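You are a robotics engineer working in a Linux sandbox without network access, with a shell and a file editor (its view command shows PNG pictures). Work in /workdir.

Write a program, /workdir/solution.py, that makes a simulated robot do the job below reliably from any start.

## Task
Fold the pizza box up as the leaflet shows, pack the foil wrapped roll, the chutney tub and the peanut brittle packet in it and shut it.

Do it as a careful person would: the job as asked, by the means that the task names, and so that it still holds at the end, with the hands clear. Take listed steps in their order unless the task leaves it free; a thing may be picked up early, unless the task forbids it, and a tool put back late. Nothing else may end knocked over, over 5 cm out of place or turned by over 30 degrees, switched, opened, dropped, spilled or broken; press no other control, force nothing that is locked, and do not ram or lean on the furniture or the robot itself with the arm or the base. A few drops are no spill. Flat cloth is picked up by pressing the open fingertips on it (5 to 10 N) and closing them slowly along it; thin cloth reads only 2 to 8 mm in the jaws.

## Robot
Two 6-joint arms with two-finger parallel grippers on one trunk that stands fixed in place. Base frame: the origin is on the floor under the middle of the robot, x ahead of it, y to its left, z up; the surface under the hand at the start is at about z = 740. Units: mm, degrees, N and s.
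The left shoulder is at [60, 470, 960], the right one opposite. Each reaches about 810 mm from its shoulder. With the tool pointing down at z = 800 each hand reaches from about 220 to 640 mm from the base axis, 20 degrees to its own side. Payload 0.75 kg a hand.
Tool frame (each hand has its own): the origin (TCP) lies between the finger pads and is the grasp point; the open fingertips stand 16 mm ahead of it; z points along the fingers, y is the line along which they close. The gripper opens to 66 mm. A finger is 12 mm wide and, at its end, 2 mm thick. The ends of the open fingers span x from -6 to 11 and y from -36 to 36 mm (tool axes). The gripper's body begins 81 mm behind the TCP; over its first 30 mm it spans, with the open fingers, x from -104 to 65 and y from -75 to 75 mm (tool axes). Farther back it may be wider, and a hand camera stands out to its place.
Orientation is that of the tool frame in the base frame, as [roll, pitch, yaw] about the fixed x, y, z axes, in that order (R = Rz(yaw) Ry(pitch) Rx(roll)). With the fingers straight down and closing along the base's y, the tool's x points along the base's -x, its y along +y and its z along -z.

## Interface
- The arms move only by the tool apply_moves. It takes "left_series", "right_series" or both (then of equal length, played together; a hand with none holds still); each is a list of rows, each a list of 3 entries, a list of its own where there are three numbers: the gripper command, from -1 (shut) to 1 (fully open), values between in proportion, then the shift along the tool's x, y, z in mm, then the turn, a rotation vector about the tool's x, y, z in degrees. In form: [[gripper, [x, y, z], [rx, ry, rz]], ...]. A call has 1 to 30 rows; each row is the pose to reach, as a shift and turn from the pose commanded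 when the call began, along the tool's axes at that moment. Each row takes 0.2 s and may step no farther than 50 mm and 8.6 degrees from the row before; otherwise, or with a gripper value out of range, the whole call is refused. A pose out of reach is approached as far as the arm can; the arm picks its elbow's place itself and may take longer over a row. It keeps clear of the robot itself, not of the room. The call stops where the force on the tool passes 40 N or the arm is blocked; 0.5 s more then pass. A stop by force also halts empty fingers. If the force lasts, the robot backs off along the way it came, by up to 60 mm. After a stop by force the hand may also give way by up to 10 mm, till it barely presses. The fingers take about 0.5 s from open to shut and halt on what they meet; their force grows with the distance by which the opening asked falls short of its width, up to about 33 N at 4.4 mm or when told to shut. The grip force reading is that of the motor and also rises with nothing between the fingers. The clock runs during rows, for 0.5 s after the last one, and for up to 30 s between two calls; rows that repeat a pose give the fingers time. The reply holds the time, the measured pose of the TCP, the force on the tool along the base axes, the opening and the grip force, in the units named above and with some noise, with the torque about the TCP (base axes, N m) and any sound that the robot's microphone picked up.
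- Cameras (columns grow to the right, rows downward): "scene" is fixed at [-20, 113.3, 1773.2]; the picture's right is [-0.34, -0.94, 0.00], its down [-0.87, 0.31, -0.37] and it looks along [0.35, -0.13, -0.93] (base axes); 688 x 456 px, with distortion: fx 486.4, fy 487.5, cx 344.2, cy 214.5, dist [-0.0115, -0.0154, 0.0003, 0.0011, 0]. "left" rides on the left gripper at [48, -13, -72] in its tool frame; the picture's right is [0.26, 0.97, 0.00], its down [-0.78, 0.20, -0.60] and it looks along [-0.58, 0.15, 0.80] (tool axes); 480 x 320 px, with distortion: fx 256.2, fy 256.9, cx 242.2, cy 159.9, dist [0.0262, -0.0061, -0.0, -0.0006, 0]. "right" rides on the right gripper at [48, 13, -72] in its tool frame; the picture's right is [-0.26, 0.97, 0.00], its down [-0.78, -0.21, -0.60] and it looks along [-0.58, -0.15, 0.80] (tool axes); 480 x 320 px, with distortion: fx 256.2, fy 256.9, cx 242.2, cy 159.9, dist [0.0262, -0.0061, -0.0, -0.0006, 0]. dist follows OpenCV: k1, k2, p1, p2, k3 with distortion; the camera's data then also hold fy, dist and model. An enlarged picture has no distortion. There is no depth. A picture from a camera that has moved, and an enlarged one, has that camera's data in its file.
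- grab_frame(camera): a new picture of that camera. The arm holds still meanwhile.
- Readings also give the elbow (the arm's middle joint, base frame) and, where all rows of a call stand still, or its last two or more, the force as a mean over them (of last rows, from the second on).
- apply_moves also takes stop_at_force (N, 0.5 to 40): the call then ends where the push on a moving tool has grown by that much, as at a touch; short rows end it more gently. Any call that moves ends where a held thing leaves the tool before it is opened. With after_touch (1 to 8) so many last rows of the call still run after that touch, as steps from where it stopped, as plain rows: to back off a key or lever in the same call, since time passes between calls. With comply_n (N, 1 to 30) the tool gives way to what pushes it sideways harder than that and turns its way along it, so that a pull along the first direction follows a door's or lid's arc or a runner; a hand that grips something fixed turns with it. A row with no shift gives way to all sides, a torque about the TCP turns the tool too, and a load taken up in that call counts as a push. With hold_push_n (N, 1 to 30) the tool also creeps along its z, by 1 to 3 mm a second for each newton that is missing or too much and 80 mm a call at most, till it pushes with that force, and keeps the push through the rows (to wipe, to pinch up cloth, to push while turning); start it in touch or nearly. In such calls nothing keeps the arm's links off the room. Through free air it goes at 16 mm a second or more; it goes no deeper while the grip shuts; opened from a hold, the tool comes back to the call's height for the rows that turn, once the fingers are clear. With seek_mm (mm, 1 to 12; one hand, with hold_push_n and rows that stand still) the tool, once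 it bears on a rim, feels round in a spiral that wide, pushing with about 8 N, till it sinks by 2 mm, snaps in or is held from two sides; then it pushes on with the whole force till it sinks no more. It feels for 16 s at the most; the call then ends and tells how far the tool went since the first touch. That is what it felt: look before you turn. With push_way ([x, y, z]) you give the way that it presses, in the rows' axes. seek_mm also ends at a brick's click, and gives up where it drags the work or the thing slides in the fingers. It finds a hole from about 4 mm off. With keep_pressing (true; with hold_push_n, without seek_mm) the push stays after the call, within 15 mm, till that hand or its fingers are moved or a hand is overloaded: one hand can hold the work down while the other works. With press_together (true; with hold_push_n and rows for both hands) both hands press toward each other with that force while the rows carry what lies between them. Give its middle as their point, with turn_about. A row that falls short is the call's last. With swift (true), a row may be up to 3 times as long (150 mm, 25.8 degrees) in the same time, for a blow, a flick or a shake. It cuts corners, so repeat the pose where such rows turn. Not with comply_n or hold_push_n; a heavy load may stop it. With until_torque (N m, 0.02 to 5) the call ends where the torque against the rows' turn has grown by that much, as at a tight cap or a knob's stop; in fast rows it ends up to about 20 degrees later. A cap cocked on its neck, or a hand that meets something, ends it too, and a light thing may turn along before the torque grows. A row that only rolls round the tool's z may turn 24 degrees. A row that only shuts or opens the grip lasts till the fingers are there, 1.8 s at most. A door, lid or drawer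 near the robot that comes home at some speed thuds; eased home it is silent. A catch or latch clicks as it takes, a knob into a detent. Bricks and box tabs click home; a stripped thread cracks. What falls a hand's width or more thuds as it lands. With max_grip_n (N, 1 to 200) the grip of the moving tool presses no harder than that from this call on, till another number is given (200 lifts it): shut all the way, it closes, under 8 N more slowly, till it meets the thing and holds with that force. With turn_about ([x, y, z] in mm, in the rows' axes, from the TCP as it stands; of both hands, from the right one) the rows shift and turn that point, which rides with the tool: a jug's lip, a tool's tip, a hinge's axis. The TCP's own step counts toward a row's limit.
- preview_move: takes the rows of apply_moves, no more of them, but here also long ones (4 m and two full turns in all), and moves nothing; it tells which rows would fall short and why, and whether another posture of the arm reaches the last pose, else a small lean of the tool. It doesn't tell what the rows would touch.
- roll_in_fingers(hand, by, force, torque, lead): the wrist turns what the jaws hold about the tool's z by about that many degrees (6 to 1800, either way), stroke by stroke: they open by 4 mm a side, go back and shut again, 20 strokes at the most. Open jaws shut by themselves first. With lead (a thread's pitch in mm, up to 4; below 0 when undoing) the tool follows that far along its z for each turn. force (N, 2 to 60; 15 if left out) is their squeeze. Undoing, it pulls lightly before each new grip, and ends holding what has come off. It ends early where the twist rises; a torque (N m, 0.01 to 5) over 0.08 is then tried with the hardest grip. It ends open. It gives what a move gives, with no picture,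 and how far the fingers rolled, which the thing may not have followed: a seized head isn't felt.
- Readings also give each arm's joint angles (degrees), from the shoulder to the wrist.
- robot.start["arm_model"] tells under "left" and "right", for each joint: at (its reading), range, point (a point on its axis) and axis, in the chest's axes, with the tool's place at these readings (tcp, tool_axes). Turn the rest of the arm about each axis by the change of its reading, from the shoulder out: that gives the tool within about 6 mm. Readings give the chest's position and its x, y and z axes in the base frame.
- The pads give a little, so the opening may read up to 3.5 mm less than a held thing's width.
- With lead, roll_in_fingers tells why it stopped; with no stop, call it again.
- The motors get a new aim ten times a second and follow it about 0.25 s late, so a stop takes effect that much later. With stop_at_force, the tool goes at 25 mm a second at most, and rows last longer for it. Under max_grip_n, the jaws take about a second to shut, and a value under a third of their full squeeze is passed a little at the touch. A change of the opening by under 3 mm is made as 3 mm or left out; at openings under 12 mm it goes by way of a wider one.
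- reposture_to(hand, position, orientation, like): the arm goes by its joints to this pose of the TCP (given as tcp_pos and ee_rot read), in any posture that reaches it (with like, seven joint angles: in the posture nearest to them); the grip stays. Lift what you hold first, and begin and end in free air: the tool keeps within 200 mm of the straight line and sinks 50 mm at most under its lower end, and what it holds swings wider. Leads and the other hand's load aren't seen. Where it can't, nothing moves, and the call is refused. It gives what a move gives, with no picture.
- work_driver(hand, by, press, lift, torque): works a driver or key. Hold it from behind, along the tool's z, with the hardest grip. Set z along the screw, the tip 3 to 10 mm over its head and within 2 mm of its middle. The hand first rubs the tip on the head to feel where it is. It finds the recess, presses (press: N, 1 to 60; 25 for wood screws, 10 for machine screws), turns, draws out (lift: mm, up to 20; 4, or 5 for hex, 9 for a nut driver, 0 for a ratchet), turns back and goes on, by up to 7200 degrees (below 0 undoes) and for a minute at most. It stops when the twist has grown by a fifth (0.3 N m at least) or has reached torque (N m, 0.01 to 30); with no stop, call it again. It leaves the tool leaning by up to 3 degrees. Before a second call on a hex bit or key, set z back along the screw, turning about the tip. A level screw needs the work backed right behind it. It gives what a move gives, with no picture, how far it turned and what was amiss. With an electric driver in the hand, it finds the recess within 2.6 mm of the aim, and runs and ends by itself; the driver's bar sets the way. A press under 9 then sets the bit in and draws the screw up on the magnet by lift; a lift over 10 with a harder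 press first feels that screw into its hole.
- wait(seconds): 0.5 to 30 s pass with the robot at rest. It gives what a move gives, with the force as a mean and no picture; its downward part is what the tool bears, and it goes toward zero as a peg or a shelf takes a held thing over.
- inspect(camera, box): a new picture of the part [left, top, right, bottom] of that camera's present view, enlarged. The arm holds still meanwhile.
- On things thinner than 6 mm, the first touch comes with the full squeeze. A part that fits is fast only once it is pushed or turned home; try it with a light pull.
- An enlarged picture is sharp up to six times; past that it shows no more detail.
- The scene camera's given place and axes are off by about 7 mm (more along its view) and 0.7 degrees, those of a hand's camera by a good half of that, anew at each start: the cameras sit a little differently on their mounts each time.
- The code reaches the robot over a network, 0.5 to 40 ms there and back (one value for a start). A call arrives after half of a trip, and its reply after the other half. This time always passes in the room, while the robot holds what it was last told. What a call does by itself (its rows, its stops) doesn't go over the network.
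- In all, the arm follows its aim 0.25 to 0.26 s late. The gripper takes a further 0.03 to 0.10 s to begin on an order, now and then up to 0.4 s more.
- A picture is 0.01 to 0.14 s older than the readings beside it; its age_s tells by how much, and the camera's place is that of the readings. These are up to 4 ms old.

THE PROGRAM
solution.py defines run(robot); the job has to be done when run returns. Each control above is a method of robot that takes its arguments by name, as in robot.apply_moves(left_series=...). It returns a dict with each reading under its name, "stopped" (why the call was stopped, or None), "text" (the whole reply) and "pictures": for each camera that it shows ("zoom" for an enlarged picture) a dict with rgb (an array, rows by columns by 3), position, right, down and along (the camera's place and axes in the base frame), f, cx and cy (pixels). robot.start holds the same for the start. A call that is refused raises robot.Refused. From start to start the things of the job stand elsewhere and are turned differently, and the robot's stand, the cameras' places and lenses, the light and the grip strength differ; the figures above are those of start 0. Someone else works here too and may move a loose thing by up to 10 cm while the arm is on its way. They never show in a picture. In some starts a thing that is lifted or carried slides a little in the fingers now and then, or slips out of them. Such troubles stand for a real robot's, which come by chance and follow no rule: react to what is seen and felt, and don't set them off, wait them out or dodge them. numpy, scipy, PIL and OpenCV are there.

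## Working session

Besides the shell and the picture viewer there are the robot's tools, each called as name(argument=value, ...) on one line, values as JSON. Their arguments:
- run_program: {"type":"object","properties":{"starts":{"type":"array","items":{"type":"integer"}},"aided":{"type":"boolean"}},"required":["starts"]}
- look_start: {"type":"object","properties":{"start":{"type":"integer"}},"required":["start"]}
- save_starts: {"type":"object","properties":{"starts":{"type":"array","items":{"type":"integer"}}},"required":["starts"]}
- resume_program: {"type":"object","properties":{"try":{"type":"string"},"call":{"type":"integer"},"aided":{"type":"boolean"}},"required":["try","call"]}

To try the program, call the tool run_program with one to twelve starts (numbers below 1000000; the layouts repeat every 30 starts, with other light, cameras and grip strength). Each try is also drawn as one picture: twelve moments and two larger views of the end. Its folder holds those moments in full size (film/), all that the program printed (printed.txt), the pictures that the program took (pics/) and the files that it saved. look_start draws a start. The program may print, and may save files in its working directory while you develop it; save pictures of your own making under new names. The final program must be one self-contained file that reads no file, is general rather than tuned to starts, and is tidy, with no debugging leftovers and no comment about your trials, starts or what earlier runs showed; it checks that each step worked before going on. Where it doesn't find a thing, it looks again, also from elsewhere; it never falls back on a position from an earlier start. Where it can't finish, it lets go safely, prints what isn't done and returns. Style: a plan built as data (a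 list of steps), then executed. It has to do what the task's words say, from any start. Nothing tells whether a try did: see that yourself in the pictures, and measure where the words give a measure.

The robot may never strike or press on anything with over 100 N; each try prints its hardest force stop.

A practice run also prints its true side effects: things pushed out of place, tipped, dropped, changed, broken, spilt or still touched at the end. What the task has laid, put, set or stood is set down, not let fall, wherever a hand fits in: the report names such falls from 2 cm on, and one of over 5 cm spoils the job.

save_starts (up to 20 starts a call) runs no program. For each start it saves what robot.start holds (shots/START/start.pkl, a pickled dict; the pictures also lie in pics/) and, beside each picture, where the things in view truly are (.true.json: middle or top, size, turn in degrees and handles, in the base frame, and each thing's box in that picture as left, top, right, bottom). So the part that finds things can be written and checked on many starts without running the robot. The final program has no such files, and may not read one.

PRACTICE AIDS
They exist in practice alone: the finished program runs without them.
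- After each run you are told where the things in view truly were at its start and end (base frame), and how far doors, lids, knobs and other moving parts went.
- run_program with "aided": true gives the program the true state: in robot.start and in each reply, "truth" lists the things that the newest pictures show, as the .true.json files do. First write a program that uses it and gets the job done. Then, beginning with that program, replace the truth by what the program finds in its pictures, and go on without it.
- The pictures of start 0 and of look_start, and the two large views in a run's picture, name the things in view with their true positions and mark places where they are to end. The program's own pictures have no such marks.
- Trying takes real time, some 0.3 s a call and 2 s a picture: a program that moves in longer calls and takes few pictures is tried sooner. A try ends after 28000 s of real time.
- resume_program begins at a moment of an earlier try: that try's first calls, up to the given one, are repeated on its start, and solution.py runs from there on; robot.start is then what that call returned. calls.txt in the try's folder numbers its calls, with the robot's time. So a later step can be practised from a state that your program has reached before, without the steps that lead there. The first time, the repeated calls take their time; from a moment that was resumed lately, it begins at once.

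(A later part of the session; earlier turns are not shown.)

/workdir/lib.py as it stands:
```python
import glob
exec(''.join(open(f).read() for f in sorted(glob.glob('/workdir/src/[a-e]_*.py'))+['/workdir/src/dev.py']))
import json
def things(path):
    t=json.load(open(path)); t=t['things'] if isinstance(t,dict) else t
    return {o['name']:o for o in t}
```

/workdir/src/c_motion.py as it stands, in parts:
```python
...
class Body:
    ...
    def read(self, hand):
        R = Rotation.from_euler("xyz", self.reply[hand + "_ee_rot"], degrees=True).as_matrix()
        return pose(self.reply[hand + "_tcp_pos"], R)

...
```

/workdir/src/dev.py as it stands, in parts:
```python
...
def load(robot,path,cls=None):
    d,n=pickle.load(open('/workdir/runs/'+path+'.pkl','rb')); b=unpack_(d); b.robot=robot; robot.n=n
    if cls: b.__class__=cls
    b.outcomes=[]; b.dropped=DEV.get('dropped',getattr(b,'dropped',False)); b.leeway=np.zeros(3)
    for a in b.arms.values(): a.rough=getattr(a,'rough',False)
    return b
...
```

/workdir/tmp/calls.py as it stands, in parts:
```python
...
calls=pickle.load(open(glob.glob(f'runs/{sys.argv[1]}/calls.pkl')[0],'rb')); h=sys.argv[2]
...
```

```bash
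cd /workdir && sed -n '/^== 19.1/,$p' runs/086_start17/log.txt | cut -c1-190 | head -90
```

```text
== 19.1 fold the back wall up (call 624, 1373s)
633 look 99 371,42,-0 e-2,0,-0
636 pin l -34,15,0 26,14,0 e -4,5,-6 w 59.9 0.9 | 373,42,741 0 t0 top=76 inner=103 
637 look 98 371,42,-0 e-2,0,-0
644 wing r -75,-222,27 -77,-222,27 e 1,0,0 w 2.3 11.4 | flap=57 
646 up r -76,-132,130 -78,-132,130 e 0,0,-1 w 2.3 10.8 | 373,41,742 0 t0 lid=4 nbe=87 
651 look 98 24 371,42,-0 e-2,1,-0 back=19/20 nbe=84/84 fbe=83/85
655 pushed r 23,-75,195 -26,-74,195 e -1,-2,-2 w 49.3 0.0 | 373,41,741 0 t0 lid=9 
663 look 96 96 371,42,-0 e-2,1,-0 back=38
== 20.1 pack the foil wrapped roll (call 663, 1473s)
668 spot f 536,210 d5,5,0 true 542,213,752
673 took l 168,156,2 167,191,2 e -2,-1,-5 w 34.7 5.9 | back=39 nbe=84 fbe=85 
676 down l 2,-58,9 2,-23,8 e 2,-1,1 w 34.7 6.7 | lid=-0 
682 look 95 371,42,-0 e-2,1,-0
== 21.1 pack the chutney tub (call 683, 1510s)
687 spot c 394,218 d1,-2,0 true 397,218,752
692 took l 23,198,6 23,150,6 e -1,0,0 w 47.3 5.3 | 
696 down l 37,48,9 37,1,9 e 1,1,1 w 47.3 6.0 | 
701 look 96 371,42,-0 e-2,1,-0
== 22.1 pack the peanut brittle packet (call 702, 1535s)
707 spot p 314,213 d-2,1,-0 true 315,213,749
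712 took l -59,153,5 -59,193,5 e 1,1,-1 w 39.8 5.1 | 
714 down l -15,25,7 -55,25,7 e 0,1,-1 w 39.8 4.6 | 
719 look 97 371,42,-0 e-2,1,-0
== 23.1 shut the lid (call 720, 1567s)
725 rim l -29,76,55 28,75,55 e -1,0,-1 w 56.7 0.1 | 
726 look 97 371,42,-0 e-2,1,-0 back=38/39
731 pushed r 24,-15,93 -25,-15,93 e -1,1,2 w 49.3 0.2 | 373,42,741 0 t0 back=90 lid=61 fbe=90 
734 look 96 57 52 371,42,-0 e-2,0,-0 back=90/90 lid=63/61 nbe=85/90 fbe=83/90
736 take l -1,88,99 -2,35,105 e -1,0,1 w 53.6 0.0 | lid=66 nbe=90 
739 (70, 75) l 0,86,86 0,40,99 e 0,2,0 w 47.9 0.5 | lid=69 flap=66 
740 (71, 92) l 0,80,78 0,41,95 e 0,3,-2 w 42.3 0.9 | 373,41,741 0 t0 lid=71 flap=82 
741 (72, 112) l 2,71,76 2,43,96 e 2,4,1 w 34.6 0.6 | back=89 lid=73 flap=96 
742 (76, 108, 26) l 2,73,68 2,45,87 e 2,3,2 w 34.7 1.8 | lid=76 flap=94 
743 (80, 104, 22) l 3,72,67 3,42,86 e 3,-1,9 w 35.3 2.9 | 374,41,741 -1 t0 back=86 lid=79 flap=91 
STOP 744 stopped in row 20 (left hand): the force on the tool passed its limit at 43 N (the readings are from after the
TROUBLE 744 stopped in row 20 (left hand): the force on the tool passed its limit at 43 N (the readings are from after the stop)
749 look 64 89 69 63 374,41,-1 e-2,1,0 back=47 lid=46
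== 23.2 shut the lid (call 749, 1632s)
756 rim l -29,76,56 28,76,56 e 0,0,0 w 56.7 1.5 | 376,40,741 -1 t0 back=48 nbe=86 fbe=86 
757 look 94 374,41,-1 e-2,1,0 back=48/48 nbe=85/86 fbe=83/86 flap=53
STOP 762 stopped in row 20 (right hand): the force on the tool passed its limit at 40 N (the readings are from after th
TROUBLE 762 stopped in row 20 (right hand): the force on the tool passed its limit at 40 N (the readings are from after the stop)
766 look 49 74 97 381,57,-1 e-2,0,-0 back=50
== 23.3 shut the lid (call 766, 1669s)
776 look 90 373,44,0 e-2,1,-1 top=90/75
780 rim l -28,75,55 29,75,55 e 0,-1,-1 w 57.1 0.1 | 375,43,741 1 t0 back=50 fw=90 
781 look 89 373,44,0 e-2,1,-1 inner=90/104 back=50/50
STOP 786 stopped in row 18 (right hand): the force on the tool passed its limit at 40 N (the readings are from after th
TROUBLE 786 stopped in row 18 (right hand): the force on the tool passed its limit at 40 N (the readings are from after the stop)
790 look 49 78 98 383,60,2 e-2,1,0 top=90/77 inner=90/102
== 23.4 shut the lid (call 790, 1719s)
798 look 91 372,45,0 e-2,0,0
804 rim l -29,77,56 27,77,56 e -1,1,0 w 55.4 0.1 | 374,45,741 0 t0 nw=89 
805 look 91 372,45,0 e-2,0,0 flap=55
STOP 810 stopped in row 17 (right hand): the force on the tool passed its limit at 40 N (the readings are from after th
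TROUBLE 810 stopped in row 17 (right hand): the force on the tool passed its limit at 40 N (the readings are from after the stop)
814 look 48 81 99 387,56,1 e-2,1,0
FAILED shut the lid stopped in row 17 (right hand): the force on the tool passed its limit at 40 N (the readings are from after the stop)
END sim 1767.6 real 876 cpu 31
```

```bash
cd /workdir && sed -n '/^== 14.4/,$p' runs/086_start1/log.txt | cut -c1-170 | sed -n '18,200p' | grep -vE " (18|23|28|33) r " | head -110
```

```text
653 touch r -56,86,55 -56,86,55 e -1,0,-1 w 0.0 3.2 | 366,-64,742 -2 t0 
659 38 r -57,86,54 -57,86,54 e -2,1,0 w 0.0 3.8 | top=77 inner=103 
TEXT 660 ['heard: click, click']
660 pressed r -57,87,54 -57,87,54 e -2,1,0 w 0.0 3.8 | top=80 inner=100 
669 look 98/90 86/67 73/79 368,-60,-2 e2,3,-0 fs=90 front=91 top=90 inner=90
== 15.1 slide the box on (call 669, 1402s)
679 look 99 376,62,0 e3,3,0 front=91/90 top=90/76 inner=90/103 nfe=90/90
== 16.1 fold the near wing in (call 679, 1418s)
687 grip 51.6 r -120,-244,-1 -71,-243,1 e -2,-3,-2 w 49.1 8.1 | 373,58,742 0 t0 inner=103 
688 18 48.4 r -112,-243,14 -73,-243,1 e -1,-3,-2 w 40.9 0.0 | 373,59,742 0 t0 
695 look 98/93 378,64,0 e2,3,0
703 grip 51.5 r -119,-243,-1 -71,-243,1 e -1,-3,-2 w 47.5 7.2 | 376,61,742 0 t0 
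704 20 46.6 r -110,-243,15 -73,-242,2 e -2,-2,-2 w 39.8 0.2 | nw=3 
711 look 98/93 381,65,0 e2,3,0 nw=4
719 grip 51.3 r -119,-242,-2 -69,-241,0 e -1,-1,-2 w 50.4 8.5 | 379,62,742 0 t0 
720 25 48.9 r -110,-240,19 -72,-240,1 e -1,0,-3 w 40.9 0.1 | 383,64,742 1 t0 nw=10 
727 look 98/93 387,68,1 e2,3,0 nw=10
737 look 99 377,63,0 e2,3,0
743 grip 50.7 r -119,-243,-1 -72,-243,0 e -2,-3,-2 w 47.2 8.7 | 375,60,742 0 t0 inner=105 
744 33 44.3 r -107,-242,24 -74,-242,2 e -4,-2,-2 w 39.7 8.5 | 380,61,742 0 t0 nw=43 
751 look 98/94 385,66,0 e2,3,0 top=90/74 nw=20
754 pin l -9,-189,3 36,-189,3 e -2,1,-3 w 44.4 0.0 | 383,64,741 0 t0 top=74 nw=20 
755 look 99 385,66,0 e2,2,0 ns=91/91 fs=91/89 nbe=85/68 fbe=85/69 nw=20/20
760 start r -116,-252,4 -50,-251,9 e 1,0,0 w 66.0 0.6 | 383,64,742 0 t0 
762 over r -51,-250,14 -13,-250,16 e -2,2,-1 w 37.6 1.8 | 383,65,742 1 t0 nw=159 
772 look 98/92 86/80 86/81 98/80 385,68,1 e2,3,-0 nw=94
== 17.1 fold the far wing in (call 772, 1610s)
782 look 99 366,55,0 e2,3,0 inner=90/106
789 grip 51.6 r 69,-242,0 118,-243,-2 e 0,-3,-2 w 49.8 8.2 | 364,51,742 0 t0 nw=94 
790 18 49.1 r 68,-243,1 107,-244,13 e -4,-4,-3 w 41.0 0.1 | 
797 look 99/93 364,54,-0 e2,3,-0
805 grip 51.6 r 68,-240,0 118,-240,-2 e -1,0,-2 w 49.7 8.3 | 361,51,742 -1 t0 
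806 18 49.0 r 69,-241,1 108,-241,13 e -3,-1,-3 w 41.2 0.0 | 361,50,742 -1 t0 
813 look 99/92 363,53,-1 e3,3,0
819 grip 51.6 r 70,-240,0 120,-241,-2 e 1,-1,-2 w 50.3 7.9 | 
820 18 49.6 r 70,-241,1 110,-241,14 e -1,-1,-3 w 42.2 0.0 | 
827 look 99/92 362,53,-1 e2,3,-0
835 grip 51.6 r 68,-243,1 118,-243,-2 e -1,-3,-2 w 50.2 8.4 | 360,50,742 -1 t0 fw=2 
836 18 49.5 r 71,-244,1 112,-244,14 e 0,-4,-3 w 43.2 0.1 | 359,50,742 -2 t0 fw=6 
843 look 98/92 359,53,-2 e2,3,0 fw=4
848 grip 51.3 r 67,-239,0 119,-239,-2 e -1,1,-2 w 51.7 8.6 | 358,50,742 -2 t0 
849 26 50.1 r 70,-240,1 109,-241,20 e -1,0,-3 w 44.2 2.7 | 357,50,742 -3 t0 fw=34 
856 look 99/93 356,53,-3 e3,3,0 fw=14
859 pin l -40,-190,3 4,-190,3 e -3,0,-3 w 44.8 0.0 | 353,50,742 -3 t0 inner=107 fw=15 
860 look 98 356,53,-3 e3,3,0 fw=14/15 nw=94/94
867 start r 52,-252,8 118,-252,3 e 0,0,0 w 66.0 0.1 | 
869 over r 16,-254,19 52,-254,17 e 4,-2,2 w 35.8 1.7 | 354,49,742 -3 t0 fw=152 
879 look 98/92 86/71 86/71 99/92 357,52,-3 e3,3,-0 fw=91
== 18.1 fold the flap in (call 879, 1830s)
885 grip 52.0 r -1,-296,1 -2,-342,-2 e -2,-2,-2 w 46.1 8.7 | 354,50,742 -3 t0 fw=90 
886 18 46.3 r -1,-299,1 -1,-338,14 e -1,-5,-2 w 40.9 4.0 | 354,52,742 -3 t0 flap=21 
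893 look 98/92 356,60,-2 e3,3,1 top=90/72 ffe=90/90 flap=6/6
901 grip 51.5 r -3,-297,1 -3,-341,-1 e -3,-3,-2 w 43.9 7.2 | 353,58,742 -2 t0 flap=7 
902 29 44.4 r -3,-293,3 -3,-327,21 e -3,0,-1 w 38.9 5.5 | 354,67,742 -2 t0 flap=36 
909 look 99/97 357,71,-2 e3,3,-0 flap=15/14
912 pin l -24,-184,3 21,-184,3 e -1,1,-3 w 44.8 0.1 | 354,68,741 -2 t0 top=72 flap=14 
913 look 97 357,71,-2 e3,3,-0 fw=91/90
920 start r 1,-279,40 1,-333,3 e 1,3,1 w 66.0 1.1 | 354,68,742 -2 t0 flap=19 
922 over r 3,-264,53 2,-294,33 e 2,0,1 w 35.8 1.6 | flap=102 
932 look 98/94 84/94 98/94 98/94 357,71,-2 e3,3,-0 flap=59/58
== 19.1 fold the back wall up (call 932, 1944s)
942 look 99 374,42,0 e2,3,0
945 pin l -32,13,2 28,13,2 e -2,3,-4 w 60.5 0.9 | 372,39,741 0 t0 top=70 inner=109 
946 look 99 374,42,0 e2,3,0 top=90/70 inner=90/109
951 wing r -75,-222,26 -77,-222,26 e 1,0,-1 w 2.4 9.4 | ns=88 front=82 top=43 inner=84 nw=91 flap=58 
953 up r -75,-134,125 -78,-134,125 e 1,-2,-7 w 2.4 10.1 | 373,39,742 0 t0 ns=85 fs=85 front=86 top=29 inner=96 lid=24 nbe=81 
958 look 67 22 375,42,-0 e2,3,-0 ns=91/86 fs=90/86 front=91/85 top=90/38 inner=90/88 back=17/9 lid=6/15 nbe=84/81 fbe=85/81
962 pushed r 26,-74,196 -25,-74,196 e 0,-2,-1 w 50.8 0.0 | 373,39,741 0 t0 top=39 inner=87 lid=47 nw=89 
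970 look 57 46 375,41,-1 e2,2,-1 front=91/52 inner=90/74 back=30 lid=17 nfe=90/84
== 20.1 pack the foil wrapped roll (call 970, 2044s)
975 spot f 471,206 d4,3,-0 true 472,206,752
978 took l 99,153,5 99,188,5 e 0,1,-1 w 35.0 4.2 | front=52 inner=74 back=26 nfe=84 ffe=85 nbe=85 fbe=85 
981 down l 2,-58,12 2,-23,11 e 2,0,4 w 35.0 4.4 | lid=22 
987 look 59 375,42,-0 e2,3,-0 lid=19
== 21.1 pack the chutney tub (call 988, 2079s)
992 spot c 364,212 d1,0,0 true 364,210,752
998 took l -13,195,4 -13,148,4 e -2,1,-2 w 46.6 5.8 | 373,38,741 0 t0 
1003 down l 38,46,9 38,-1,9 e 2,-1,1 w 46.6 5.0 | ns=83 fs=83 front=48 nfe=81 ffe=81 
1008 look 50 375,39,-0 e2,0,-0 front=91/45 back=28 nfe=90/81
== 22.1 pack the peanut brittle packet (call 1009, 2105s)
1014 spot p 276,210 d-3,0,-1 true 274,208,749
1017 took l -104,150,4 -104,190,4 e -1,0,-2 w 39.6 5.7 | 373,39,741 0 t0 front=45 
1021 down l -14,22,9 -54,22,8 e 1,-2,1 w 39.6 5.9 | 
1026 look 51 375,40,-0 e2,1,-0
== 23.1 shut the lid (call 1027, 2136s)
1031 rim l -28,76,55 28,76,55 e 0,0,-1 w 55.6 0.0 | ns=90 fs=90 front=56 top=42 inner=80 nfe=98 ffe=98 
1032 look 74 375,39,-0 e2,0,-0 ns=91/90 fs=90/90 front=91/56 top=90/42 inner=90/80 back=27/25 nfe=90/98 ffe=90/98 nbe=84/85 fbe=85/85
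1037 pushed r 25,-13,94 -26,-13,94 e -1,3,2 w 50.8 0.0 | back=84 lid=69 nbe=89 
1040 look 78 61 56 375,42,0 e2,3,0 back=90/85 lid=65/70 nfe=90/86 nbe=84/89 fbe=85/89 nw=94/90
1042 take l 0,86,99 0,34,105 e 0,-1,1 w 52.7 0.1 | front=52 inner=78 lid=72 ffe=86 fbe=89 
1045 (70, 75) l 1,84,86 1,39,99 e 1,2,0 w 47.0 0.7 | back=90 lid=70 nfe=86 flap=71 
1046 (71, 92) l 1,79,78 1,41,96 e 1,3,-1 w 41.5 0.9 | flap=87 
1047 (72, 112) l 2,71,75 2,42,96 e 2,4,1 w 35.0 0.9 | 374,39,741 0 t0 lid=72 flap=104 
1048 (76, 108, 26) l 3,72,70 3,43,91 e 3,1,5 w 35.4 1.1 | lid=74 
1049 (80, 104, 22) l 3,70,69 3,40,89 e 3,-3,11 w 35.8 3.9 | inner=80 back=87 lid=77 nfe=88 ffe=88 flap=102 
1051 press l 2,86,57 2,36,57 e 2,1,1 w 49.1 0.0 | front=34 top=44 inner=82 back=90 lid=87 nfe=86 ffe=86 flap=23 
1061 look 43/26 54/38 45/40 34/13 376,43,-0 e2,4,-0 front=91/40 inner=91/77 back=49 lid=51 flap=38
== 23.2 shut the lid (call 1061, 2218s)
1065 rim l -27,75,56 30,76,56 e 1,-1,0 w 57.0 0.1 | front=41 back=49 nfe=90 ffe=90 nbe=87 fbe=87 
1066 look 74 375,43,-0 e1,4,-0 inner=91/81 back=47/49 lid=54 nfe=90/90 ffe=90/90 nbe=84/87 fbe=85/87
STOP 1070 stopped in row 15 (right hand): the force on the tool passed its limit at 40 N (the readings are from after th
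TROUBLE 1070 stopped in row 15 (right hand): the force on the tool passed its limit at 40 N (the readings are from after the stop)
1074 look 36 63 62 389,57,2 e2,6,-0 front=91/43 inner=91/77 lid=58
== 23.3 shut the lid (call 1074, 2251s)
1084 look 52 379,21,1 e2,4,0 top=91/47 inner=91/84
1094 look 47 378,21,2 e2,4,-0 top=91/37 inner=91/67
1095 look 54 379,21,1 e3,4,-1
1105 look 47 378,21,2 e2,4,-0
1106 look 55 379,21,1 e3,4,-1
1116 look 48 378,21,1 e2,3,0
```

```bash
cd /workdir && for s in 2 3 8 9 10 13 16 17 18; do echo "-- $s"; sed -n '/^== 14.1/,/^== 15.1/p' runs/086_start$s/log.txt | grep -E "shut|touch|pressed|look|TEXT|140, 20" | cut -c1-150; done
```

```text
-- 2
425 look 97 364,-71,-5 e-8,3,0
439 (25, 140, 20, 6) l 28,86,28 28,68,32 e 3,-3,8 w 18.1 10.6 | top=12 
441 shut l 27,86,27 27,76,27 e 2,-2,9 w 9.8 17.4 | 371,-73,741 -5 t0 top=49 inner=125 nbe=81 fbe=80 
449 touch r -56,83,56 -56,83,56 e -1,-1,0 w 0.0 0.2 | 371,-74,743 -5 t1 fs=90 top=59 inner=121 
TEXT 453 ['heard: click, click']
456 pressed r -57,81,52 -57,81,52 e -2,-2,-2 w 0.0 0.1 | top=87 inner=94 
465 look 99/100 61/63 59/61 365,-71,-4 e-6,2,1 ns=90 fs=90 front=90 top=90 inner=90 nfe=90
-- 3
392 look 98 367,-68,-3 e-8,-5,-1
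407 (25, 140, 20, 6) l 27,87,26 27,69,30 e 2,-3,6 w 18.6 11.3 | 375,-63,741 -3 t0 top=12 
409 shut l 26,87,26 26,74,26 e 1,-3,8 w 12.7 13.5 | 375,-63,741 -2 t0 top=38 inner=130 fbe=77 
418 touch r -55,83,56 -55,83,56 e 0,0,0 w 0.0 16.7 | 375,-64,743 -2 t1 top=59 inner=121 
TEXT 423 ['heard: click, click']
425 pressed r -56,82,52 -56,82,52 e -1,-2,-2 w 0.0 16.2 | 376,-63,741 -1 t0 top=88 inner=92 
434 look 99/100 73/64 74/63 368,-68,-3 e-7,-5,-1 ns=90 fs=90 front=90 top=90 inner=90 nfe=90
-- 8
368 look 99 367,-78,2 e-2,0,-1
382 (25, 140, 20, 6) l 27,85,27 27,67,32 e 2,-4,8 w 18.3 12.6 | top=13 
384 shut l 26,86,26 26,78,26 e 1,-2,8 w 8.2 26.7 | 368,-78,741 3 t0 fs=90 top=57 inner=122 nbe=82 fbe=81 
392 touch r -54,83,55 -54,83,55 e 1,0,-1 w 0.0 1.6 | 368,-78,742 3 t0 top=59 
TEXT 397 ['heard: click, click']
399 pressed r -54,82,52 -54,82,52 e 1,-2,-2 w 0.0 1.7 | top=88 inner=92 
408 look 97/100 71/66 71/36 367,-78,2 e-1,0,-1 ns=90 fs=90 front=90 top=90 inner=90 nfe=90 ffe=90
-- 9
429 look 97 367,-72,-0 e-2,2,-0
443 (25, 140, 20, 6) l 27,86,27 27,69,31 e 2,-3,7 w 18.2 12.8 | top=17 inner=136 
445 shut l 26,86,25 26,78,25 e 1,-1,7 w 8.1 28.6 | ns=90 fs=90 top=58 inner=122 nbe=81 fbe=80 
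452 touch r -55,84,55 -55,84,55 e 0,1,-1 w 0.0 19.3 | 369,-74,742 0 t0 
TEXT 457 ['heard: click, click']
459 pressed r -55,82,52 -55,82,52 e 0,-1,-2 w 0.0 19.3 | top=86 inner=94 
468 look 99/100 71/67 71/66 367,-72,0 e-2,2,0 ns=90 fs=90 front=90 top=90 inner=90 nfe=90 ffe=90
-- 10
391 look 93 366,-68,-1 e2,-3,-0
405 (25, 140, 20, 6) l 26,86,27 26,69,32 e 1,-3,8 w 17.4 13.1 | fs=89 top=17 inner=136 
407 shut l 26,86,26 26,78,26 e 1,-2,8 w 8.1 23.6 | top=57 inner=122 
416 touch r -55,82,56 -55,82,56 e 0,-2,0 w 0.0 25.6 | 364,-67,742 -1 t0 top=59 
423 pressed r -55,83,56 -55,83,56 e 0,-1,2 w 0.0 25.7 | inner=118 
429 touch r -55,85,57 -55,85,57 e 0,0,1 w 0.0 25.8 | 364,-67,742 -1 t0 
435 pressed r -55,86,56 -55,86,56 e 0,0,2 w 0.0 26.1 | 364,-67,742 -1 t1 
439 touch r -55,81,56 -55,81,56 e 0,0,0 w 0.0 25.7 | 364,-67,742 -1 t0 
445 pressed r -55,82,56 -55,82,56 e 0,0,2 w 0.0 25.6 | 
455 look 72/43 89/57 87/46 367,-72,-2 e4,-2,-1 front=54 top=42
456 look 89 367,-73,-2 e4,-3,-1
471 (25, 140, 20, 6) l 25,87,21 25,72,25 e 0,-1,1 w 15.4 2.0 | front=90 top=45 inner=122 
473 shut l 23,87,21 23,80,21 e -2,0,3 w 7.9 25.6 | 362,-69,741 -1 t0 top=58 fbe=78 
481 touch r -56,84,57 -56,84,57 e -1,1,1 w 0.0 0.1 | 362,-69,742 -1 t0 
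TEXT 487 ['heard: click, click']
487 pressed r -57,84,54 -57,84,54 e -2,0,0 w 0.0 0.1 | 363,-68,742 -1 t0 top=81 inner=99 
496 look 92/84 62/56 62/42 366,-71,-2 e4,-3,-1 ns=90 fs=91 front=90 top=90 inner=90 nfe=90
-- 13
387 look 97 364,-70,-3 e-6,-1,0
402 (25, 140, 20, 6) l 27,86,26 27,68,30 e 2,-3,7 w 18.5 11.6 | fs=89 top=18 
404 shut l 27,86,25 27,77,25 e 2,-2,7 w 9.0 22.3 | top=53 inner=124 
412 touch r -55,84,56 -55,84,56 e 0,0,0 w 0.0 0.1 | 370,-69,742 -3 t1 top=59 inner=120 
TEXT 418 ['heard: click, click']
419 pressed r -55,82,52 -55,82,52 e 0,-1,-2 w 0.0 0.1 | top=94 inner=87 
429 look 97/92 71/65 71/65 364,-69,-3 e-6,0,-1 ns=90 fs=90 front=90 top=90 inner=90 nfe=90 ffe=90
-- 16
395 look 99 370,-70,-3 e-5,1,-0
411 (25, 140, 20, 6) l 26,86,26 26,69,30 e 1,-3,6 w 17.9 12.8 | top=14 
413 shut l 25,86,25 25,78,25 e 0,-1,7 w 7.8 29.6 | 375,-71,741 -3 t0 fs=90 top=57 inner=122 nbe=80 fbe=77 
421 touch r -56,82,54 -56,82,54 e -1,-1,-2 w 0.0 25.0 | 375,-71,742 -3 t0 
TEXT 426 ['heard: click, click']
428 pressed r -56,82,51 -56,82,51 e -1,-2,-3 w 0.0 25.0 | top=86 inner=94 
437 look 98/100 85/73 72/66 371,-69,-3 e-4,1,-1 ns=90 fs=90 front=90 top=90 inner=90 nfe=90
-- 17
405 look 88 369,-77,-3 e-2,1,-0
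419 (25, 140, 20, 6) l 26,85,26 26,68,30 e 1,-4,7 w 17.8 13.7 | top=13 inner=138 
421 shut l 25,86,25 25,78,25 e 0,-2,7 w 8.5 22.5 | 370,-78,741 -3 t0 fs=90 top=55 inner=123 nbe=80 fbe=80 
429 touch r -56,84,55 -56,84,55 e -1,1,-1 w 0.0 18.3 | 370,-78,743 -3 t1 top=59 inner=120 
TEXT 436 ['heard: click, click']
436 pressed r -55,84,52 -55,84,52 e 0,0,-2 w 0.0 18.5 | 370,-78,742 -3 t1 top=84 inner=97 
445 look 86/89 62/54 63/53 369,-76,-3 e-1,2,-0 ns=90 fs=90 front=90 top=90 inner=90 nfe=90 ffe=90
-- 18
396 look 99 366,-67,-4 e1,-4,-1
411 (25, 140, 20, 6) l 26,86,25 26,68,29 e 1,-3,5 w 18.6 12.1 | top=14 inner=139 
413 shut l 26,86,24 26,78,24 e 1,-1,6 w 8.7 24.3 | 364,-63,741 -3 t0 top=54 inner=124 
423 touch r -55,82,55 -55,82,55 e 0,-2,-1 w 0.1 0.2 | 365,-63,743 -3 t1 top=59 inner=120 fbe=81 
TEXT 429 ['heard: click, click']
430 pressed r -56,80,51 -56,80,51 e -1,-3,-3 w 0.0 0.2 | top=94 inner=86 
440 look 98/95 74/65 74/65 367,-67,-4 e2,-5,-1 ns=90 fs=90 front=90 top=90 inner=90 nfe=90
```

```bash
cd /workdir && cat tmp/calls.py; cat tmp/rim.py; python3 - <<'E'
import pickle,numpy as np
def show(run,a,b):
    C=pickle.load(open(f'runs/{run}/calls.pkl','rb'))
    print(run)
    for i in range(a,b):
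        n,kw,r=C[i-1]
        T={o['name']:o for o in (r.get('truth') or {}).get('things',[])} if isinstance(r.get('truth'),dict) else {o['name']:o for o in r.get('truth') or []}
        g=lambda k:T.get('pizza box '+k,{}).get('now')
        print(i,n[:5],kw.get('max_grip_n',''),'L w',r.get('left_grip_width'),r.get('left_grip_force'),'Lz',r['left_tcp_pos'][2],'LF',np.round(r['left_contact_force']),'RF',np.round(r['right_contact_force']),g('front wall'),g('wall top'),g('inner wall'))
show('086_start1',438,474); show('086_start10',414,425); show('086_start8',390,401); show('086_start13',410,421)
E
```

```text
import sys; sys.path.insert(0,'/workdir')
from lib import *
calls=pickle.load(open(glob.glob(f'runs/{sys.argv[1]}/calls.pkl')[0],'rb')); h=sys.argv[2]
for n in range(int(sys.argv[3]),int(sys.argv[4])+1):
    name,kw,r=calls[n-1]
    if h+'_tcp_pos' in r: print(n,name[:5],len(kw.get(h+'_series',[])),r[h+'_tcp_pos'],r[h+'_ee_rot'],'F',r[h+'_contact_force'],'w',r[h+'_grip_width'],r[h+'_grip_force'],(r.get('stopped') or '')[:30])
import sys; sys.path.insert(0,'/workdir')
from lib import *
import glob
for d in sys.argv[1:]:
  for f in sorted(glob.glob(f'runs/{d}/calls.pkl')):
    log=open(f.replace('calls.pkl','log.txt')).read()
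    if ' touch r' not in log: continue
    calls=pickle.load(open(f,'rb')); m=re.search(r'\(call (\d+)',log); n0=int(m[1]) if int(m[1])>2 else 0
    a=int(re.search(r'(\d+) shut l',log)[1]); b=int(re.findall(r'(\d+) pressed r',log)[-1])
    print(f)
    for n in range(a,b+1):
        name,kw,r=calls[n-n0-1]; T=truth(r); g=lambda k: T.get('pizza box '+k,{}).get('now',0)
        l=re.search(rf'^{n} (\w+) r (\S+)',log,re.M)
        if l or 'left_series' in kw: print(n,l[1]+' '+l[2] if l else 'L','wL',r['left_grip_width'],r['left_grip_force'],'Fz %.0f'%r['right_contact_force'][2],'f/t/i %.0f %.0f %.0f'%(g('front wall'),g('wall top'),g('inner wall')),'sum %.1f'%(g('front wall')+g('wall top')+g('inner wall')),'CLICK' if 'click' in r['text'] else '')
086_start1
438 apply  L w 8.2 21.2 Lz 785.6 LF [-1.  2.  5.] RF [ 4. 14. -5.] 90.5 58.9 120.5
439 apply  L w 8.2 21.0 Lz 785.6 LF [-2.  2.  4.] RF [ 5. 13. -4.] 90.5 58.9 120.5
440 apply  L w 8.2 21.0 Lz 785.5 LF [-1.  2.  5.] RF [1. 5. 9.] 90.5 59.2 120.3
441 apply 3 L w 8.2 20.6 Lz 785.5 LF [-0.  2.  6.] RF [1. 5. 9.] 90.5 59.3 120.1
442 apply  L w 8.2 20.7 Lz 785.5 LF [-0.  1.  5.] RF [ 1.  4. 15.] 90.5 59.6 119.8
443 apply  L w 8.2 20.4 Lz 785.4 LF [-0.  1.  5.] RF [ 1.  4. 22.] 90.5 60.0 119.5
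444 apply  L w 8.2 20.8 Lz 785.3 LF [-1.  1.  5.] RF [ 1.  3. 26.] 90.5 60.4 119.1
445 apply  L w 8.2 21.0 Lz 785.3 LF [-0.  1.  4.] RF [-3. -8. 29.] 90.5 60.6 118.9
446 apply  L w 8.2 20.2 Lz 785.0 LF [-1.  1.  5.] RF [-3. -6. 36.] 90.5 61.1 118.5
447 wait  L w 8.2 21.4 Lz 784.8 LF [-0.  2.  5.] RF [-2. -5. 37.] 90.3 63.4 116.3
448 apply  L w 8.2 20.9 Lz 785.0 LF [0. 1. 4.] RF [ 0. -2. -7.] 90.4 62.9 116.8
449 apply 200 L w 8.2 21.0 Lz 785.0 LF [-0.  0.  5.] RF [ 1.  2. -7.] 90.4 62.6 117.1
450 apply  L w 8.2 21.6 Lz 785.0 LF [-1.  1.  4.] RF [ -5. -12.   2.] 90.4 62.5 117.1
451 apply  L w 8.2 21.3 Lz 785.0 LF [-0.  1.  4.] RF [ -4. -11.   2.] 90.4 62.5 117.2
452 apply  L w 8.2 21.2 Lz 785.0 LF [-0.  1.  5.] RF [2. 4. 2.] 90.4 62.4 117.2
453 apply  L w 8.2 21.4 Lz 785.0 LF [-2.  1.  5.] RF [ -4. -11.   0.] 90.4 62.4 117.3
454 apply  L w 8.2 21.1 Lz 785.0 LF [-1.  2.  5.] RF [ 1.  4. 10.] 90.4 62.4 117.3
455 apply 5 L w 8.2 20.8 Lz 785.0 LF [ 1. -1.  9.] RF [ 1. -0.  6.] 90.4 62.4 117.3
456 apply  L w 8.2 21.6 Lz 784.9 LF [-1.  1.  5.] RF [-1. -6. 15.] 90.4 62.3 117.3
457 apply  L w 8.2 21.1 Lz 784.9 LF [-0.  0.  5.] RF [-2. -3. 21.] 90.4 62.4 117.2
458 apply  L w 8.2 21.0 Lz 784.9 LF [-1.  2.  5.] RF [-2. -9. 25.] 90.4 62.9 116.8
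459 apply  L w 8.2 20.8 Lz 784.8 LF [-0.  1.  5.] RF [-1.  0. 32.] 90.3 63.4 116.4
460 apply  L w 8.2 21.1 Lz 784.7 LF [-0.  1.  4.] RF [-2. -9. 35.] 90.3 64.3 115.4
461 wait  L w 8.3 21.4 Lz 784.5 LF [0. 1. 4.] RF [-2. -6. 36.] 90.1 67.5 112.5
462 apply  L w 8.3 22.1 Lz 784.7 LF [ 0. -0.  5.] RF [ 1. -2. -7.] 90.1 67.0 112.9
463 apply 200 L w 8.3 21.3 Lz 784.7 LF [1. 0. 4.] RF [-0.  1. -8.] 90.2 66.7 113.2
464 apply  L w 8.3 22.1 Lz 784.7 LF [-0.  1.  5.] RF [ 4. 14. -5.] 90.2 66.6 113.3
465 apply  L w 8.3 20.9 Lz 784.7 LF [0. 1. 4.] RF [ 6. 14. -5.] 90.2 66.5 113.4
466 apply  L w 8.3 21.5 Lz 784.7 LF [-1.  0.  5.] RF [0. 3. 6.] 90.2 66.4 113.4
467 apply 2 L w 8.3 21.2 Lz 784.7 LF [ 1. -0.  5.] RF [1. 2. 7.] 90.2 66.4 113.5
468 apply  L w 8.3 21.1 Lz 784.6 LF [0. 1. 4.] RF [-1.  3. 16.] 90.1 67.0 112.9
469 apply  L w 8.3 22.2 Lz 784.6 LF [0. 1. 5.] RF [-2. -4. 22.] 90.1 67.1 112.8
470 apply  L w 8.3 21.9 Lz 784.5 LF [0. 0. 4.] RF [-3. -8. 25.] 90.1 67.3 112.6
471 apply  L w 8.3 21.6 Lz 784.4 LF [0. 1. 4.] RF [-3. -6. 34.] 90.1 67.9 112.1
472 wait  L w 8.4 20.7 Lz 784.4 LF [0. 2. 4.] RF [ -4. -11.  32.] 90.0 68.8 111.2
473 apply  L w 8.3 21.8 Lz 784.6 LF [ 0. -0.  4.] RF [-0. -0. -8.] 90.1 68.1 111.9
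086_start10
414 apply  L w 7.9 23.9 Lz 788.5 LF [-2.  1.  7.] RF [ 1.  2. -7.] 90.5 58.8 120.5
415 apply  L w 7.9 24.0 Lz 788.5 LF [-1.  1.  7.] RF [0. 2. 4.] 90.5 58.9 120.5
416 apply  L w 7.9 24.0 Lz 788.5 LF [0. 2. 6.] RF [-0. -2.  7.] 90.5 58.9 120.5
417 apply 3 L w 7.9 24.1 Lz 788.4 LF [-1.  1.  8.] RF [-2. -3.  7.] 90.5 59.0 120.4
418 apply  L w 7.9 24.1 Lz 788.4 LF [-2.  2.  7.] RF [-0. -1. 15.] 90.5 59.4 120.1
419 apply  L w 7.9 24.0 Lz 788.3 LF [-1.  1.  7.] RF [-1. -2. 21.] 90.5 59.7 119.7
420 apply  L w 8.1 23.4 Lz 788.3 LF [-1.  1.  6.] RF [ -3. -10.  24.] 90.5 60.1 119.4
421 apply  L w 8.1 24.4 Lz 788.2 LF [-1.  0.  6.] RF [-2. -4. 32.] 90.5 60.3 119.2
422 apply  L w 8.1 23.7 Lz 788.3 LF [-1.  2.  6.] RF [-3. -6. 37.] 90.5 60.6 118.9
423 wait  L w 8.1 24.5 Lz 788.2 LF [-1.  2.  7.] RF [-3. -6. 38.] 90.4 61.3 118.3
424 apply  L w 8.1 23.9 Lz 788.5 LF [-0.  0.  7.] RF [ 0.  0. -7.] 90.5 60.6 118.9
086_start8
390 apply  L w 8.2 26.6 Lz 785.2 LF [ 2. -1.  6.] RF [ -3. -10.   2.] 90.5 58.7 120.7
391 apply  L w 8.2 26.7 Lz 785.2 LF [ 1. -1.  6.] RF [-0.  2.  3.] 90.5 58.8 120.6
392 apply  L w 8.2 26.7 Lz 785.2 LF [ 1. -1.  7.] RF [-0. -2.  6.] 90.5 58.9 120.5
393 apply 3 L w 9.0 4.1 Lz 785.2 LF [-2.  3.  6.] RF [-1. -5.  6.] 90.5 58.9 119.7
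394 apply  L w 9.0 4.2 Lz 785.0 LF [-2.  2.  4.] RF [-0. -2. 16.] 90.5 59.8 119.2
395 apply  L w 9.0 4.1 Lz 784.8 LF [-2.  3.  4.] RF [-1. -2. 19.] 90.3 63.2 116.5
396 apply  L w 9.0 4.5 Lz 784.4 LF [-1.  2.  3.] RF [ 1.  3. 23.] 90.1 68.2 111.7
397 apply  L w 9.4 5.0 Lz 784.1 LF [-2.  2.  3.] RF [ 1. -2. 28.] 90.0 80.3 100.1
398 apply  L w 9.4 5.0 Lz 783.9 LF [-2.  2.  3.] RF [-2. -6. 32.] 90.2 82.3 98.1
399 wait  L w 9.4 4.9 Lz 783.3 LF [-1.  1.  2.] RF [-2. -5. 32.] 90.3 88.1 92.5
400 apply  L w 9.4 4.7 Lz 783.3 LF [-2.  1.  4.] RF [-1. -0. -7.] 89.5 88.4 92.0
086_start13
410 apply  L w 8.0 20.6 Lz 778.8 LF [-1.  1.  6.] RF [ -4. -13.   1.] 90.5 58.9 120.5
411 apply  L w 8.0 21.1 Lz 778.8 LF [-0.  0.  7.] RF [ -4. -12.   1.] 90.5 58.9 120.5
412 apply  L w 8.0 20.3 Lz 778.7 LF [-1.  2.  7.] RF [1. 3. 6.] 90.5 59.0 120.4
413 apply 3 L w 9.0 4.8 Lz 778.6 LF [ 6. -8.  6.] RF [1. 4. 7.] 90.5 59.3 119.6
414 apply  L w 9.0 4.3 Lz 778.1 LF [ 5. -6.  6.] RF [-1. -6. 15.] 90.5 60.8 118.7
415 apply  L w 9.0 4.6 Lz 777.8 LF [ 3. -4.  4.] RF [-1. -1. 19.] 90.3 63.4 116.3
416 apply  L w 9.0 4.3 Lz 777.4 LF [ 3. -2.  4.] RF [-1. -2. 25.] 90.1 67.8 112.1
417 apply  L w 9.0 4.5 Lz 777.2 LF [ 3. -3.  3.] RF [-3. -8. 28.] 90.0 69.7 110.3
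418 apply  L w 9.5 2.7 Lz 776.6 LF [ 6. -8.  2.] RF [-1. -4. 33.] 90.1 86.2 94.4
419 wait  L w 9.5 2.5 Lz 775.6 LF [ 4. -6.  2.] RF [-2. -4. 32.] 90.3 93.5 87.0
420 apply  L w 9.5 2.3 Lz 775.4 LF [ 4. -4.  3.] RF [ 0. -0. -7.] 89.5 93.8 86.7
```

```bash
cd /workdir && python3 - <<'E'
import pickle,numpy as np,glob
for f in sorted(glob.glob('runs/08[26]_start*/calls.pkl')):
    C=pickle.load(open(f,'rb'))
    for i,(n,kw,r) in enumerate(C):
        if kw.get('max_grip_n') in (2,3) or (kw.get('max_grip_n')==5 and len(kw.get('left_series',[]))==3 and C[i-1][2].get('left_grip_width',99)<12):
            p=C[i-1][2]
            print(f[5:16],i+1,kw['max_grip_n'],[k for k in kw if 'series' in k],np.round(np.abs(np.array([x[1]+x[2] for x in kw['left_series']])).max(),4),kw['left_series'][0][0],p['left_grip_width'],p['left_grip_force'],'->',r['left_grip_width'],r['left_grip_force'], C[i+1][2]['left_grip_force'],'dt %.2f'%(r['time_s']-p['time_s']), 'R',p['right_grip_force'],r['right_grip_force'])
E
```

```text
086_start1/ 441 3 ['left_series'] 0.0 -1.0 8.2 21.0 -> 8.2 20.6 20.7 dt 1.10 R 0.1 0.1
086_start1/ 455 5 ['left_series'] 0.0 -1.0 8.2 21.1 -> 8.2 20.8 21.6 dt 1.10 R 0.1 0.0
086_start1/ 467 2 ['left_series'] 0.0 -1.0 8.3 21.5 -> 8.3 21.2 21.1 dt 1.20 R 0.2 0.1
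086_start1/ 507 3 ['left_series'] 0.0 -1.0 8.2 19.8 -> 8.2 20.3 20.5 dt 1.10 R 0.0 0.1
086_start1/ 521 5 ['left_series'] 0.0 -1.0 8.3 20.5 -> 8.3 20.4 21.0 dt 1.20 R 0.1 0.1
086_start1/ 533 2 ['left_series'] 0.0 -1.0 8.4 20.5 -> 8.4 20.5 20.3 dt 1.10 R 0.1 0.0
086_start1/ 576 3 ['left_series'] 0.0 -1.0 8.2 19.3 -> 8.2 19.1 19.5 dt 1.20 R 22.7 22.2
086_start1/ 589 5 ['left_series'] 0.0 -1.0 8.4 19.6 -> 8.4 19.5 19.3 dt 1.10 R 21.9 22.6
086_start1/ 601 2 ['left_series'] 0.0 -1.0 8.4 19.9 -> 8.4 19.8 19.8 dt 1.10 R 22.6 22.3
086_start1/ 642 3 ['left_series'] 0.0 -1.0 8.3 18.9 -> 8.3 18.7 18.5 dt 1.10 R 3.8 3.6
086_start1/ 654 5 ['left_series'] 0.0 -1.0 8.5 19.4 -> 8.5 19.2 18.7 dt 1.10 R 3.2 3.4
086_start10 417 3 ['left_series'] 0.0 -1.0 7.9 24.0 -> 7.9 24.1 24.1 dt 1.20 R 25.6 26.0
086_start10 430 5 ['left_series'] 0.0 -1.0 8.1 24.5 -> 8.1 24.1 23.9 dt 1.10 R 25.8 25.6
086_start10 440 2 ['left_series'] 0.0 -1.0 8.1 24.2 -> 8.1 23.5 24.0 dt 1.10 R 25.7 26.1
086_start10 482 3 ['left_series'] 0.0 -1.0 8.1 25.9 -> 8.1 26.2 25.9 dt 1.20 R 0.1 0.1
086_start13 413 3 ['left_series'] 0.0 -1.0 8.0 20.3 -> 9.0 4.8 4.3 dt 1.20 R 0.1 0.1
086_start16 422 3 ['left_series'] 0.0 -1.0 7.8 29.0 -> 9.2 4.1 4.5 dt 1.10 R 25.0 24.6
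086_start17 430 3 ['left_series'] 0.0 -1.0 8.1 22.2 -> 8.1 22.0 22.0 dt 1.10 R 18.3 18.1
086_start18 424 3 ['left_series'] 0.0 -1.0 8.1 23.3 -> 9.0 4.3 3.8 dt 1.20 R 0.2 0.1
086_start2/ 450 3 ['left_series'] 0.0 -1.0 8.0 23.3 -> 9.3 3.9 2.9 dt 1.10 R 0.2 0.0
086_start3/ 419 3 ['left_series'] 0.0 -1.0 8.2 21.1 -> 9.1 4.1 3.7 dt 1.20 R 16.7 17.0
086_start8/ 393 3 ['left_series'] 0.0 -1.0 8.2 26.7 -> 9.0 4.1 4.2 dt 1.10 R 1.6 1.7
086_start9/ 453 3 ['left_series'] 0.0 -1.0 8.1 28.5 -> 9.0 4.1 3.7 dt 1.10 R 19.3 20.3
```

```bash
cd /workdir && python3 - <<'E'
import pickle,numpy as np,glob,re
for f in sorted(glob.glob('runs/086_start*/calls.pkl')):
    C=pickle.load(open(f,'rb')); log=open(f.replace('calls.pkl','log.txt')).read()
    out=[]
    for m in re.finditer(r'== (\d+)\.(\d) .*\(call (\d+)',log):
        if int(m[1])>=15:
            n=int(m[3])
            for k in range(n-1,0,-1):
                t=C[k][2].get('truth'); t=t['things'] if isinstance(t,dict) else t or []
                T={o['name']:o for o in t}
                if 'pizza box wall top' in T: out.append(f"{m[1]}:{T['pizza box wall top']['now']:.0f}"); break
    print(f[5:16],' '.join(out))
E
for s in 2 3 8 9 10 13 16 18; do echo "-- $s"; sed -n '/^== 23.1/,$p' runs/086_start$s/log.txt | grep -E "take|76, 108|80, 104|press |pressed" | cut -c1-130; done
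```

```text
086_start1/ 15:78 16:76 17:74 18:72 19:72 20:39 21:39 22:40 23:40 23:43 23:43 23:37
086_start10 15:80 16:78 17:78 18:78 19:77 20:74 21:74 22:74 22:74 23:74 24:74
086_start13 15:92 16:90 17:88 18:86 19:84 20:78 21:78 22:78 23:78 24:78
086_start16 15:85 16:83 17:81 18:79 19:77 20:74 21:74 22:74 23:74 24:74
086_start17 15:83 16:80 17:80 18:78 19:78 20:76 21:76 22:76 23:76 23:77 23:78 23:77
086_start18 15:92 16:90 16:89 17:87 18:84 19:82 20:80 21:80 22:80 23:80 24:80
086_start2/ 15:86 16:84 17:84 17:83 18:83 19:83 20:81 21:81 22:81 23:81 24:81
086_start3/ 15:87 16:85 17:85 17:84 18:82 19:82 20:76 21:76 22:76 23:76 24:76
086_start8/ 15:87 16:84 17:84 18:84 19:84 20:82 21:82 22:82 22:82 23:82 24:81
086_start9/ 15:85 16:82 17:82 18:80 19:79 20:78 21:78 22:78 23:78 24:78
-- 2
818 take l -1,88,99 -1,36,105 e -1,0,1 w 52.8 0.3 | lid=67 nbe=90 
824 (76, 108, 26) l 2,74,66 2,45,86 e 2,3,0 w 35.9 0.6 | lid=76 flap=97 
825 (80, 104, 22) l 1,76,59 1,47,76 e 1,3,0 w 33.7 1.9 | 377,41,741 -1 t0 lid=80 
827 press l -1,86,54 -1,37,54 e -1,2,-2 w 48.8 0.1 | 377,43,741 -1 t0 lid=90 flap=90 
== 24.1 press the front wall's tabs home (call 837, 1816s)
849 pressed l 29,83,52 -34,82,52 e -2,-1,-2 w 63.7 0.1 | top=92 inner=88 flap=86 
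-- 3
803 take l -1,88,97 -1,36,102 e -1,1,-1 w 52.6 0.0 | lid=68 nbe=90 
809 (76, 108, 26) l 3,73,65 3,45,85 e 3,3,-1 w 34.8 2.2 | lid=78 flap=99 
810 (80, 104, 22) l 2,76,60 3,47,77 e 2,3,1 w 34.0 1.0 | lid=81 flap=94 
812 press l -2,87,54 -2,36,53 e -2,1,-2 w 50.2 0.4 | 378,49,741 0 t0 lid=91 flap=89 
== 24.1 press the front wall's tabs home (call 822, 1792s)
833 pressed l 33,83,52 -32,83,52 e 0,-1,-2 w 65.0 0.1 | top=93 inner=88 lid=93 
-- 8
689 take l -1,87,97 -1,35,103 e -1,0,-1 w 52.6 0.2 | lid=68 fbe=90 
695 (76, 108, 26) l 2,73,65 3,45,84 e 3,3,-1 w 34.7 0.9 | lid=78 flap=98 
696 (80, 104, 22) l 2,76,59 2,46,77 e 2,3,0 w 34.7 0.6 | 376,48,741 1 t0 lid=81 flap=94 
698 press l 0,86,53 0,37,53 e 0,2,-3 w 49.5 0.1 | 376,49,741 1 t0 lid=92 flap=88 
== 24.1 press the front wall's tabs home (call 708, 1569s)
720 pressed l 32,83,53 -33,82,53 e -1,-1,-1 w 65.5 0.0 | top=92 inner=88 
-- 9
793 take l 0,88,98 0,36,103 e 0,1,0 w 52.6 0.0 | lid=67 fbe=90 
799 (76, 108, 26) l 2,75,65 3,45,86 e 2,4,-1 w 36.4 0.8 | lid=77 flap=96 
800 (80, 104, 22) l 2,77,57 2,46,76 e 2,3,-1 w 35.6 1.1 | 375,51,741 0 t0 lid=81 flap=95 
802 press l -1,87,53 -1,38,53 e -1,2,-3 w 48.4 0.4 | 374,54,741 0 t0 back=88 lid=92 fw=88 flap=88 
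== 24.1 press the front wall's tabs home (call 812, 1769s)
824 pressed l 33,85,53 -33,84,53 e 0,1,-1 w 66.1 0.0 | 
-- 10
811 take l -2,88,99 -2,36,104 e -2,1,1 w 51.7 0.2 | 367,45,741 0 t0 lid=67 fbe=90 
817 (76, 108, 26) l 2,74,65 2,45,85 e 2,4,-1 w 35.4 0.5 | lid=79 
818 (80, 104, 22) l 1,75,59 1,47,75 e 1,3,-1 w 32.1 2.3 | 368,46,741 0 t0 lid=83 
820 press l -2,88,52 -1,37,52 e -1,3,-4 w 50.4 0.8 | 368,48,741 0 t0 lid=92 flap=88 
== 24.1 press the front wall's tabs home (call 830, 1765s)
842 pressed l 32,82,52 -34,83,52 e -1,-1,-2 w 66.0 0.1 | top=94 inner=86 
-- 13
788 take l -1,89,98 0,35,104 e 0,0,0 w 53.8 0.1 | lid=68 fbe=90 flap=58 
794 (76, 108, 26) l 2,74,66 2,45,86 e 2,3,0 w 36.2 0.7 | lid=81 flap=92 
795 (80, 104, 22) l 1,75,59 1,46,76 e 1,2,0 w 33.5 0.7 | lid=84 
797 press l 0,85,55 0,37,55 e 0,1,-1 w 48.5 0.1 | 375,43,741 1 t0 lid=92 flap=87 
== 24.1 press the front wall's tabs home (call 807, 1736s)
815 pressed l 32,82,55 -33,82,55 e -1,-1,1 w 65.0 0.2 | 
-- 16
781 take l -1,88,98 -1,35,103 e -1,0,0 w 52.7 0.2 | lid=67 fbe=90 
787 (76, 108, 26) l 1,74,66 2,45,86 e 2,3,0 w 35.0 1.4 | lid=76 flap=98 
788 (80, 104, 22) l 2,76,59 2,46,78 e 2,3,1 w 35.0 1.1 | lid=80 flap=96 
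790 press l -1,87,53 -1,37,53 e -1,2,-3 w 50.2 0.3 | 375,54,741 -1 t0 back=89 lid=91 flap=89 
== 24.1 press the front wall's tabs home (call 800, 1759s)
812 pressed l 33,82,52 -33,82,52 e 0,-1,-2 w 66.0 0.0 | top=93 inner=87 lid=93 flap=85 
-- 18
832 take l -1,88,100 -1,36,104 e -1,0,1 w 52.8 0.7 | lid=67 fbe=90 
838 (76, 108, 26) l 2,74,66 2,46,86 e 2,4,0 w 34.3 1.7 | lid=78 flap=95 
839 (80, 104, 22) l 3,75,60 3,46,78 e 3,2,1 w 33.8 0.4 | 372,49,741 1 t0 lid=82 
841 press l -1,87,53 -1,37,53 e -1,2,-3 w 50.0 0.2 | 371,52,741 1 t0 lid=92 flap=87 
== 24.1 press the front wall's tabs home (call 851, 1794s)
863 pressed l 31,81,53 -33,81,53 e -1,-2,-1 w 64.8 0.0 | top=94 inner=87 
```

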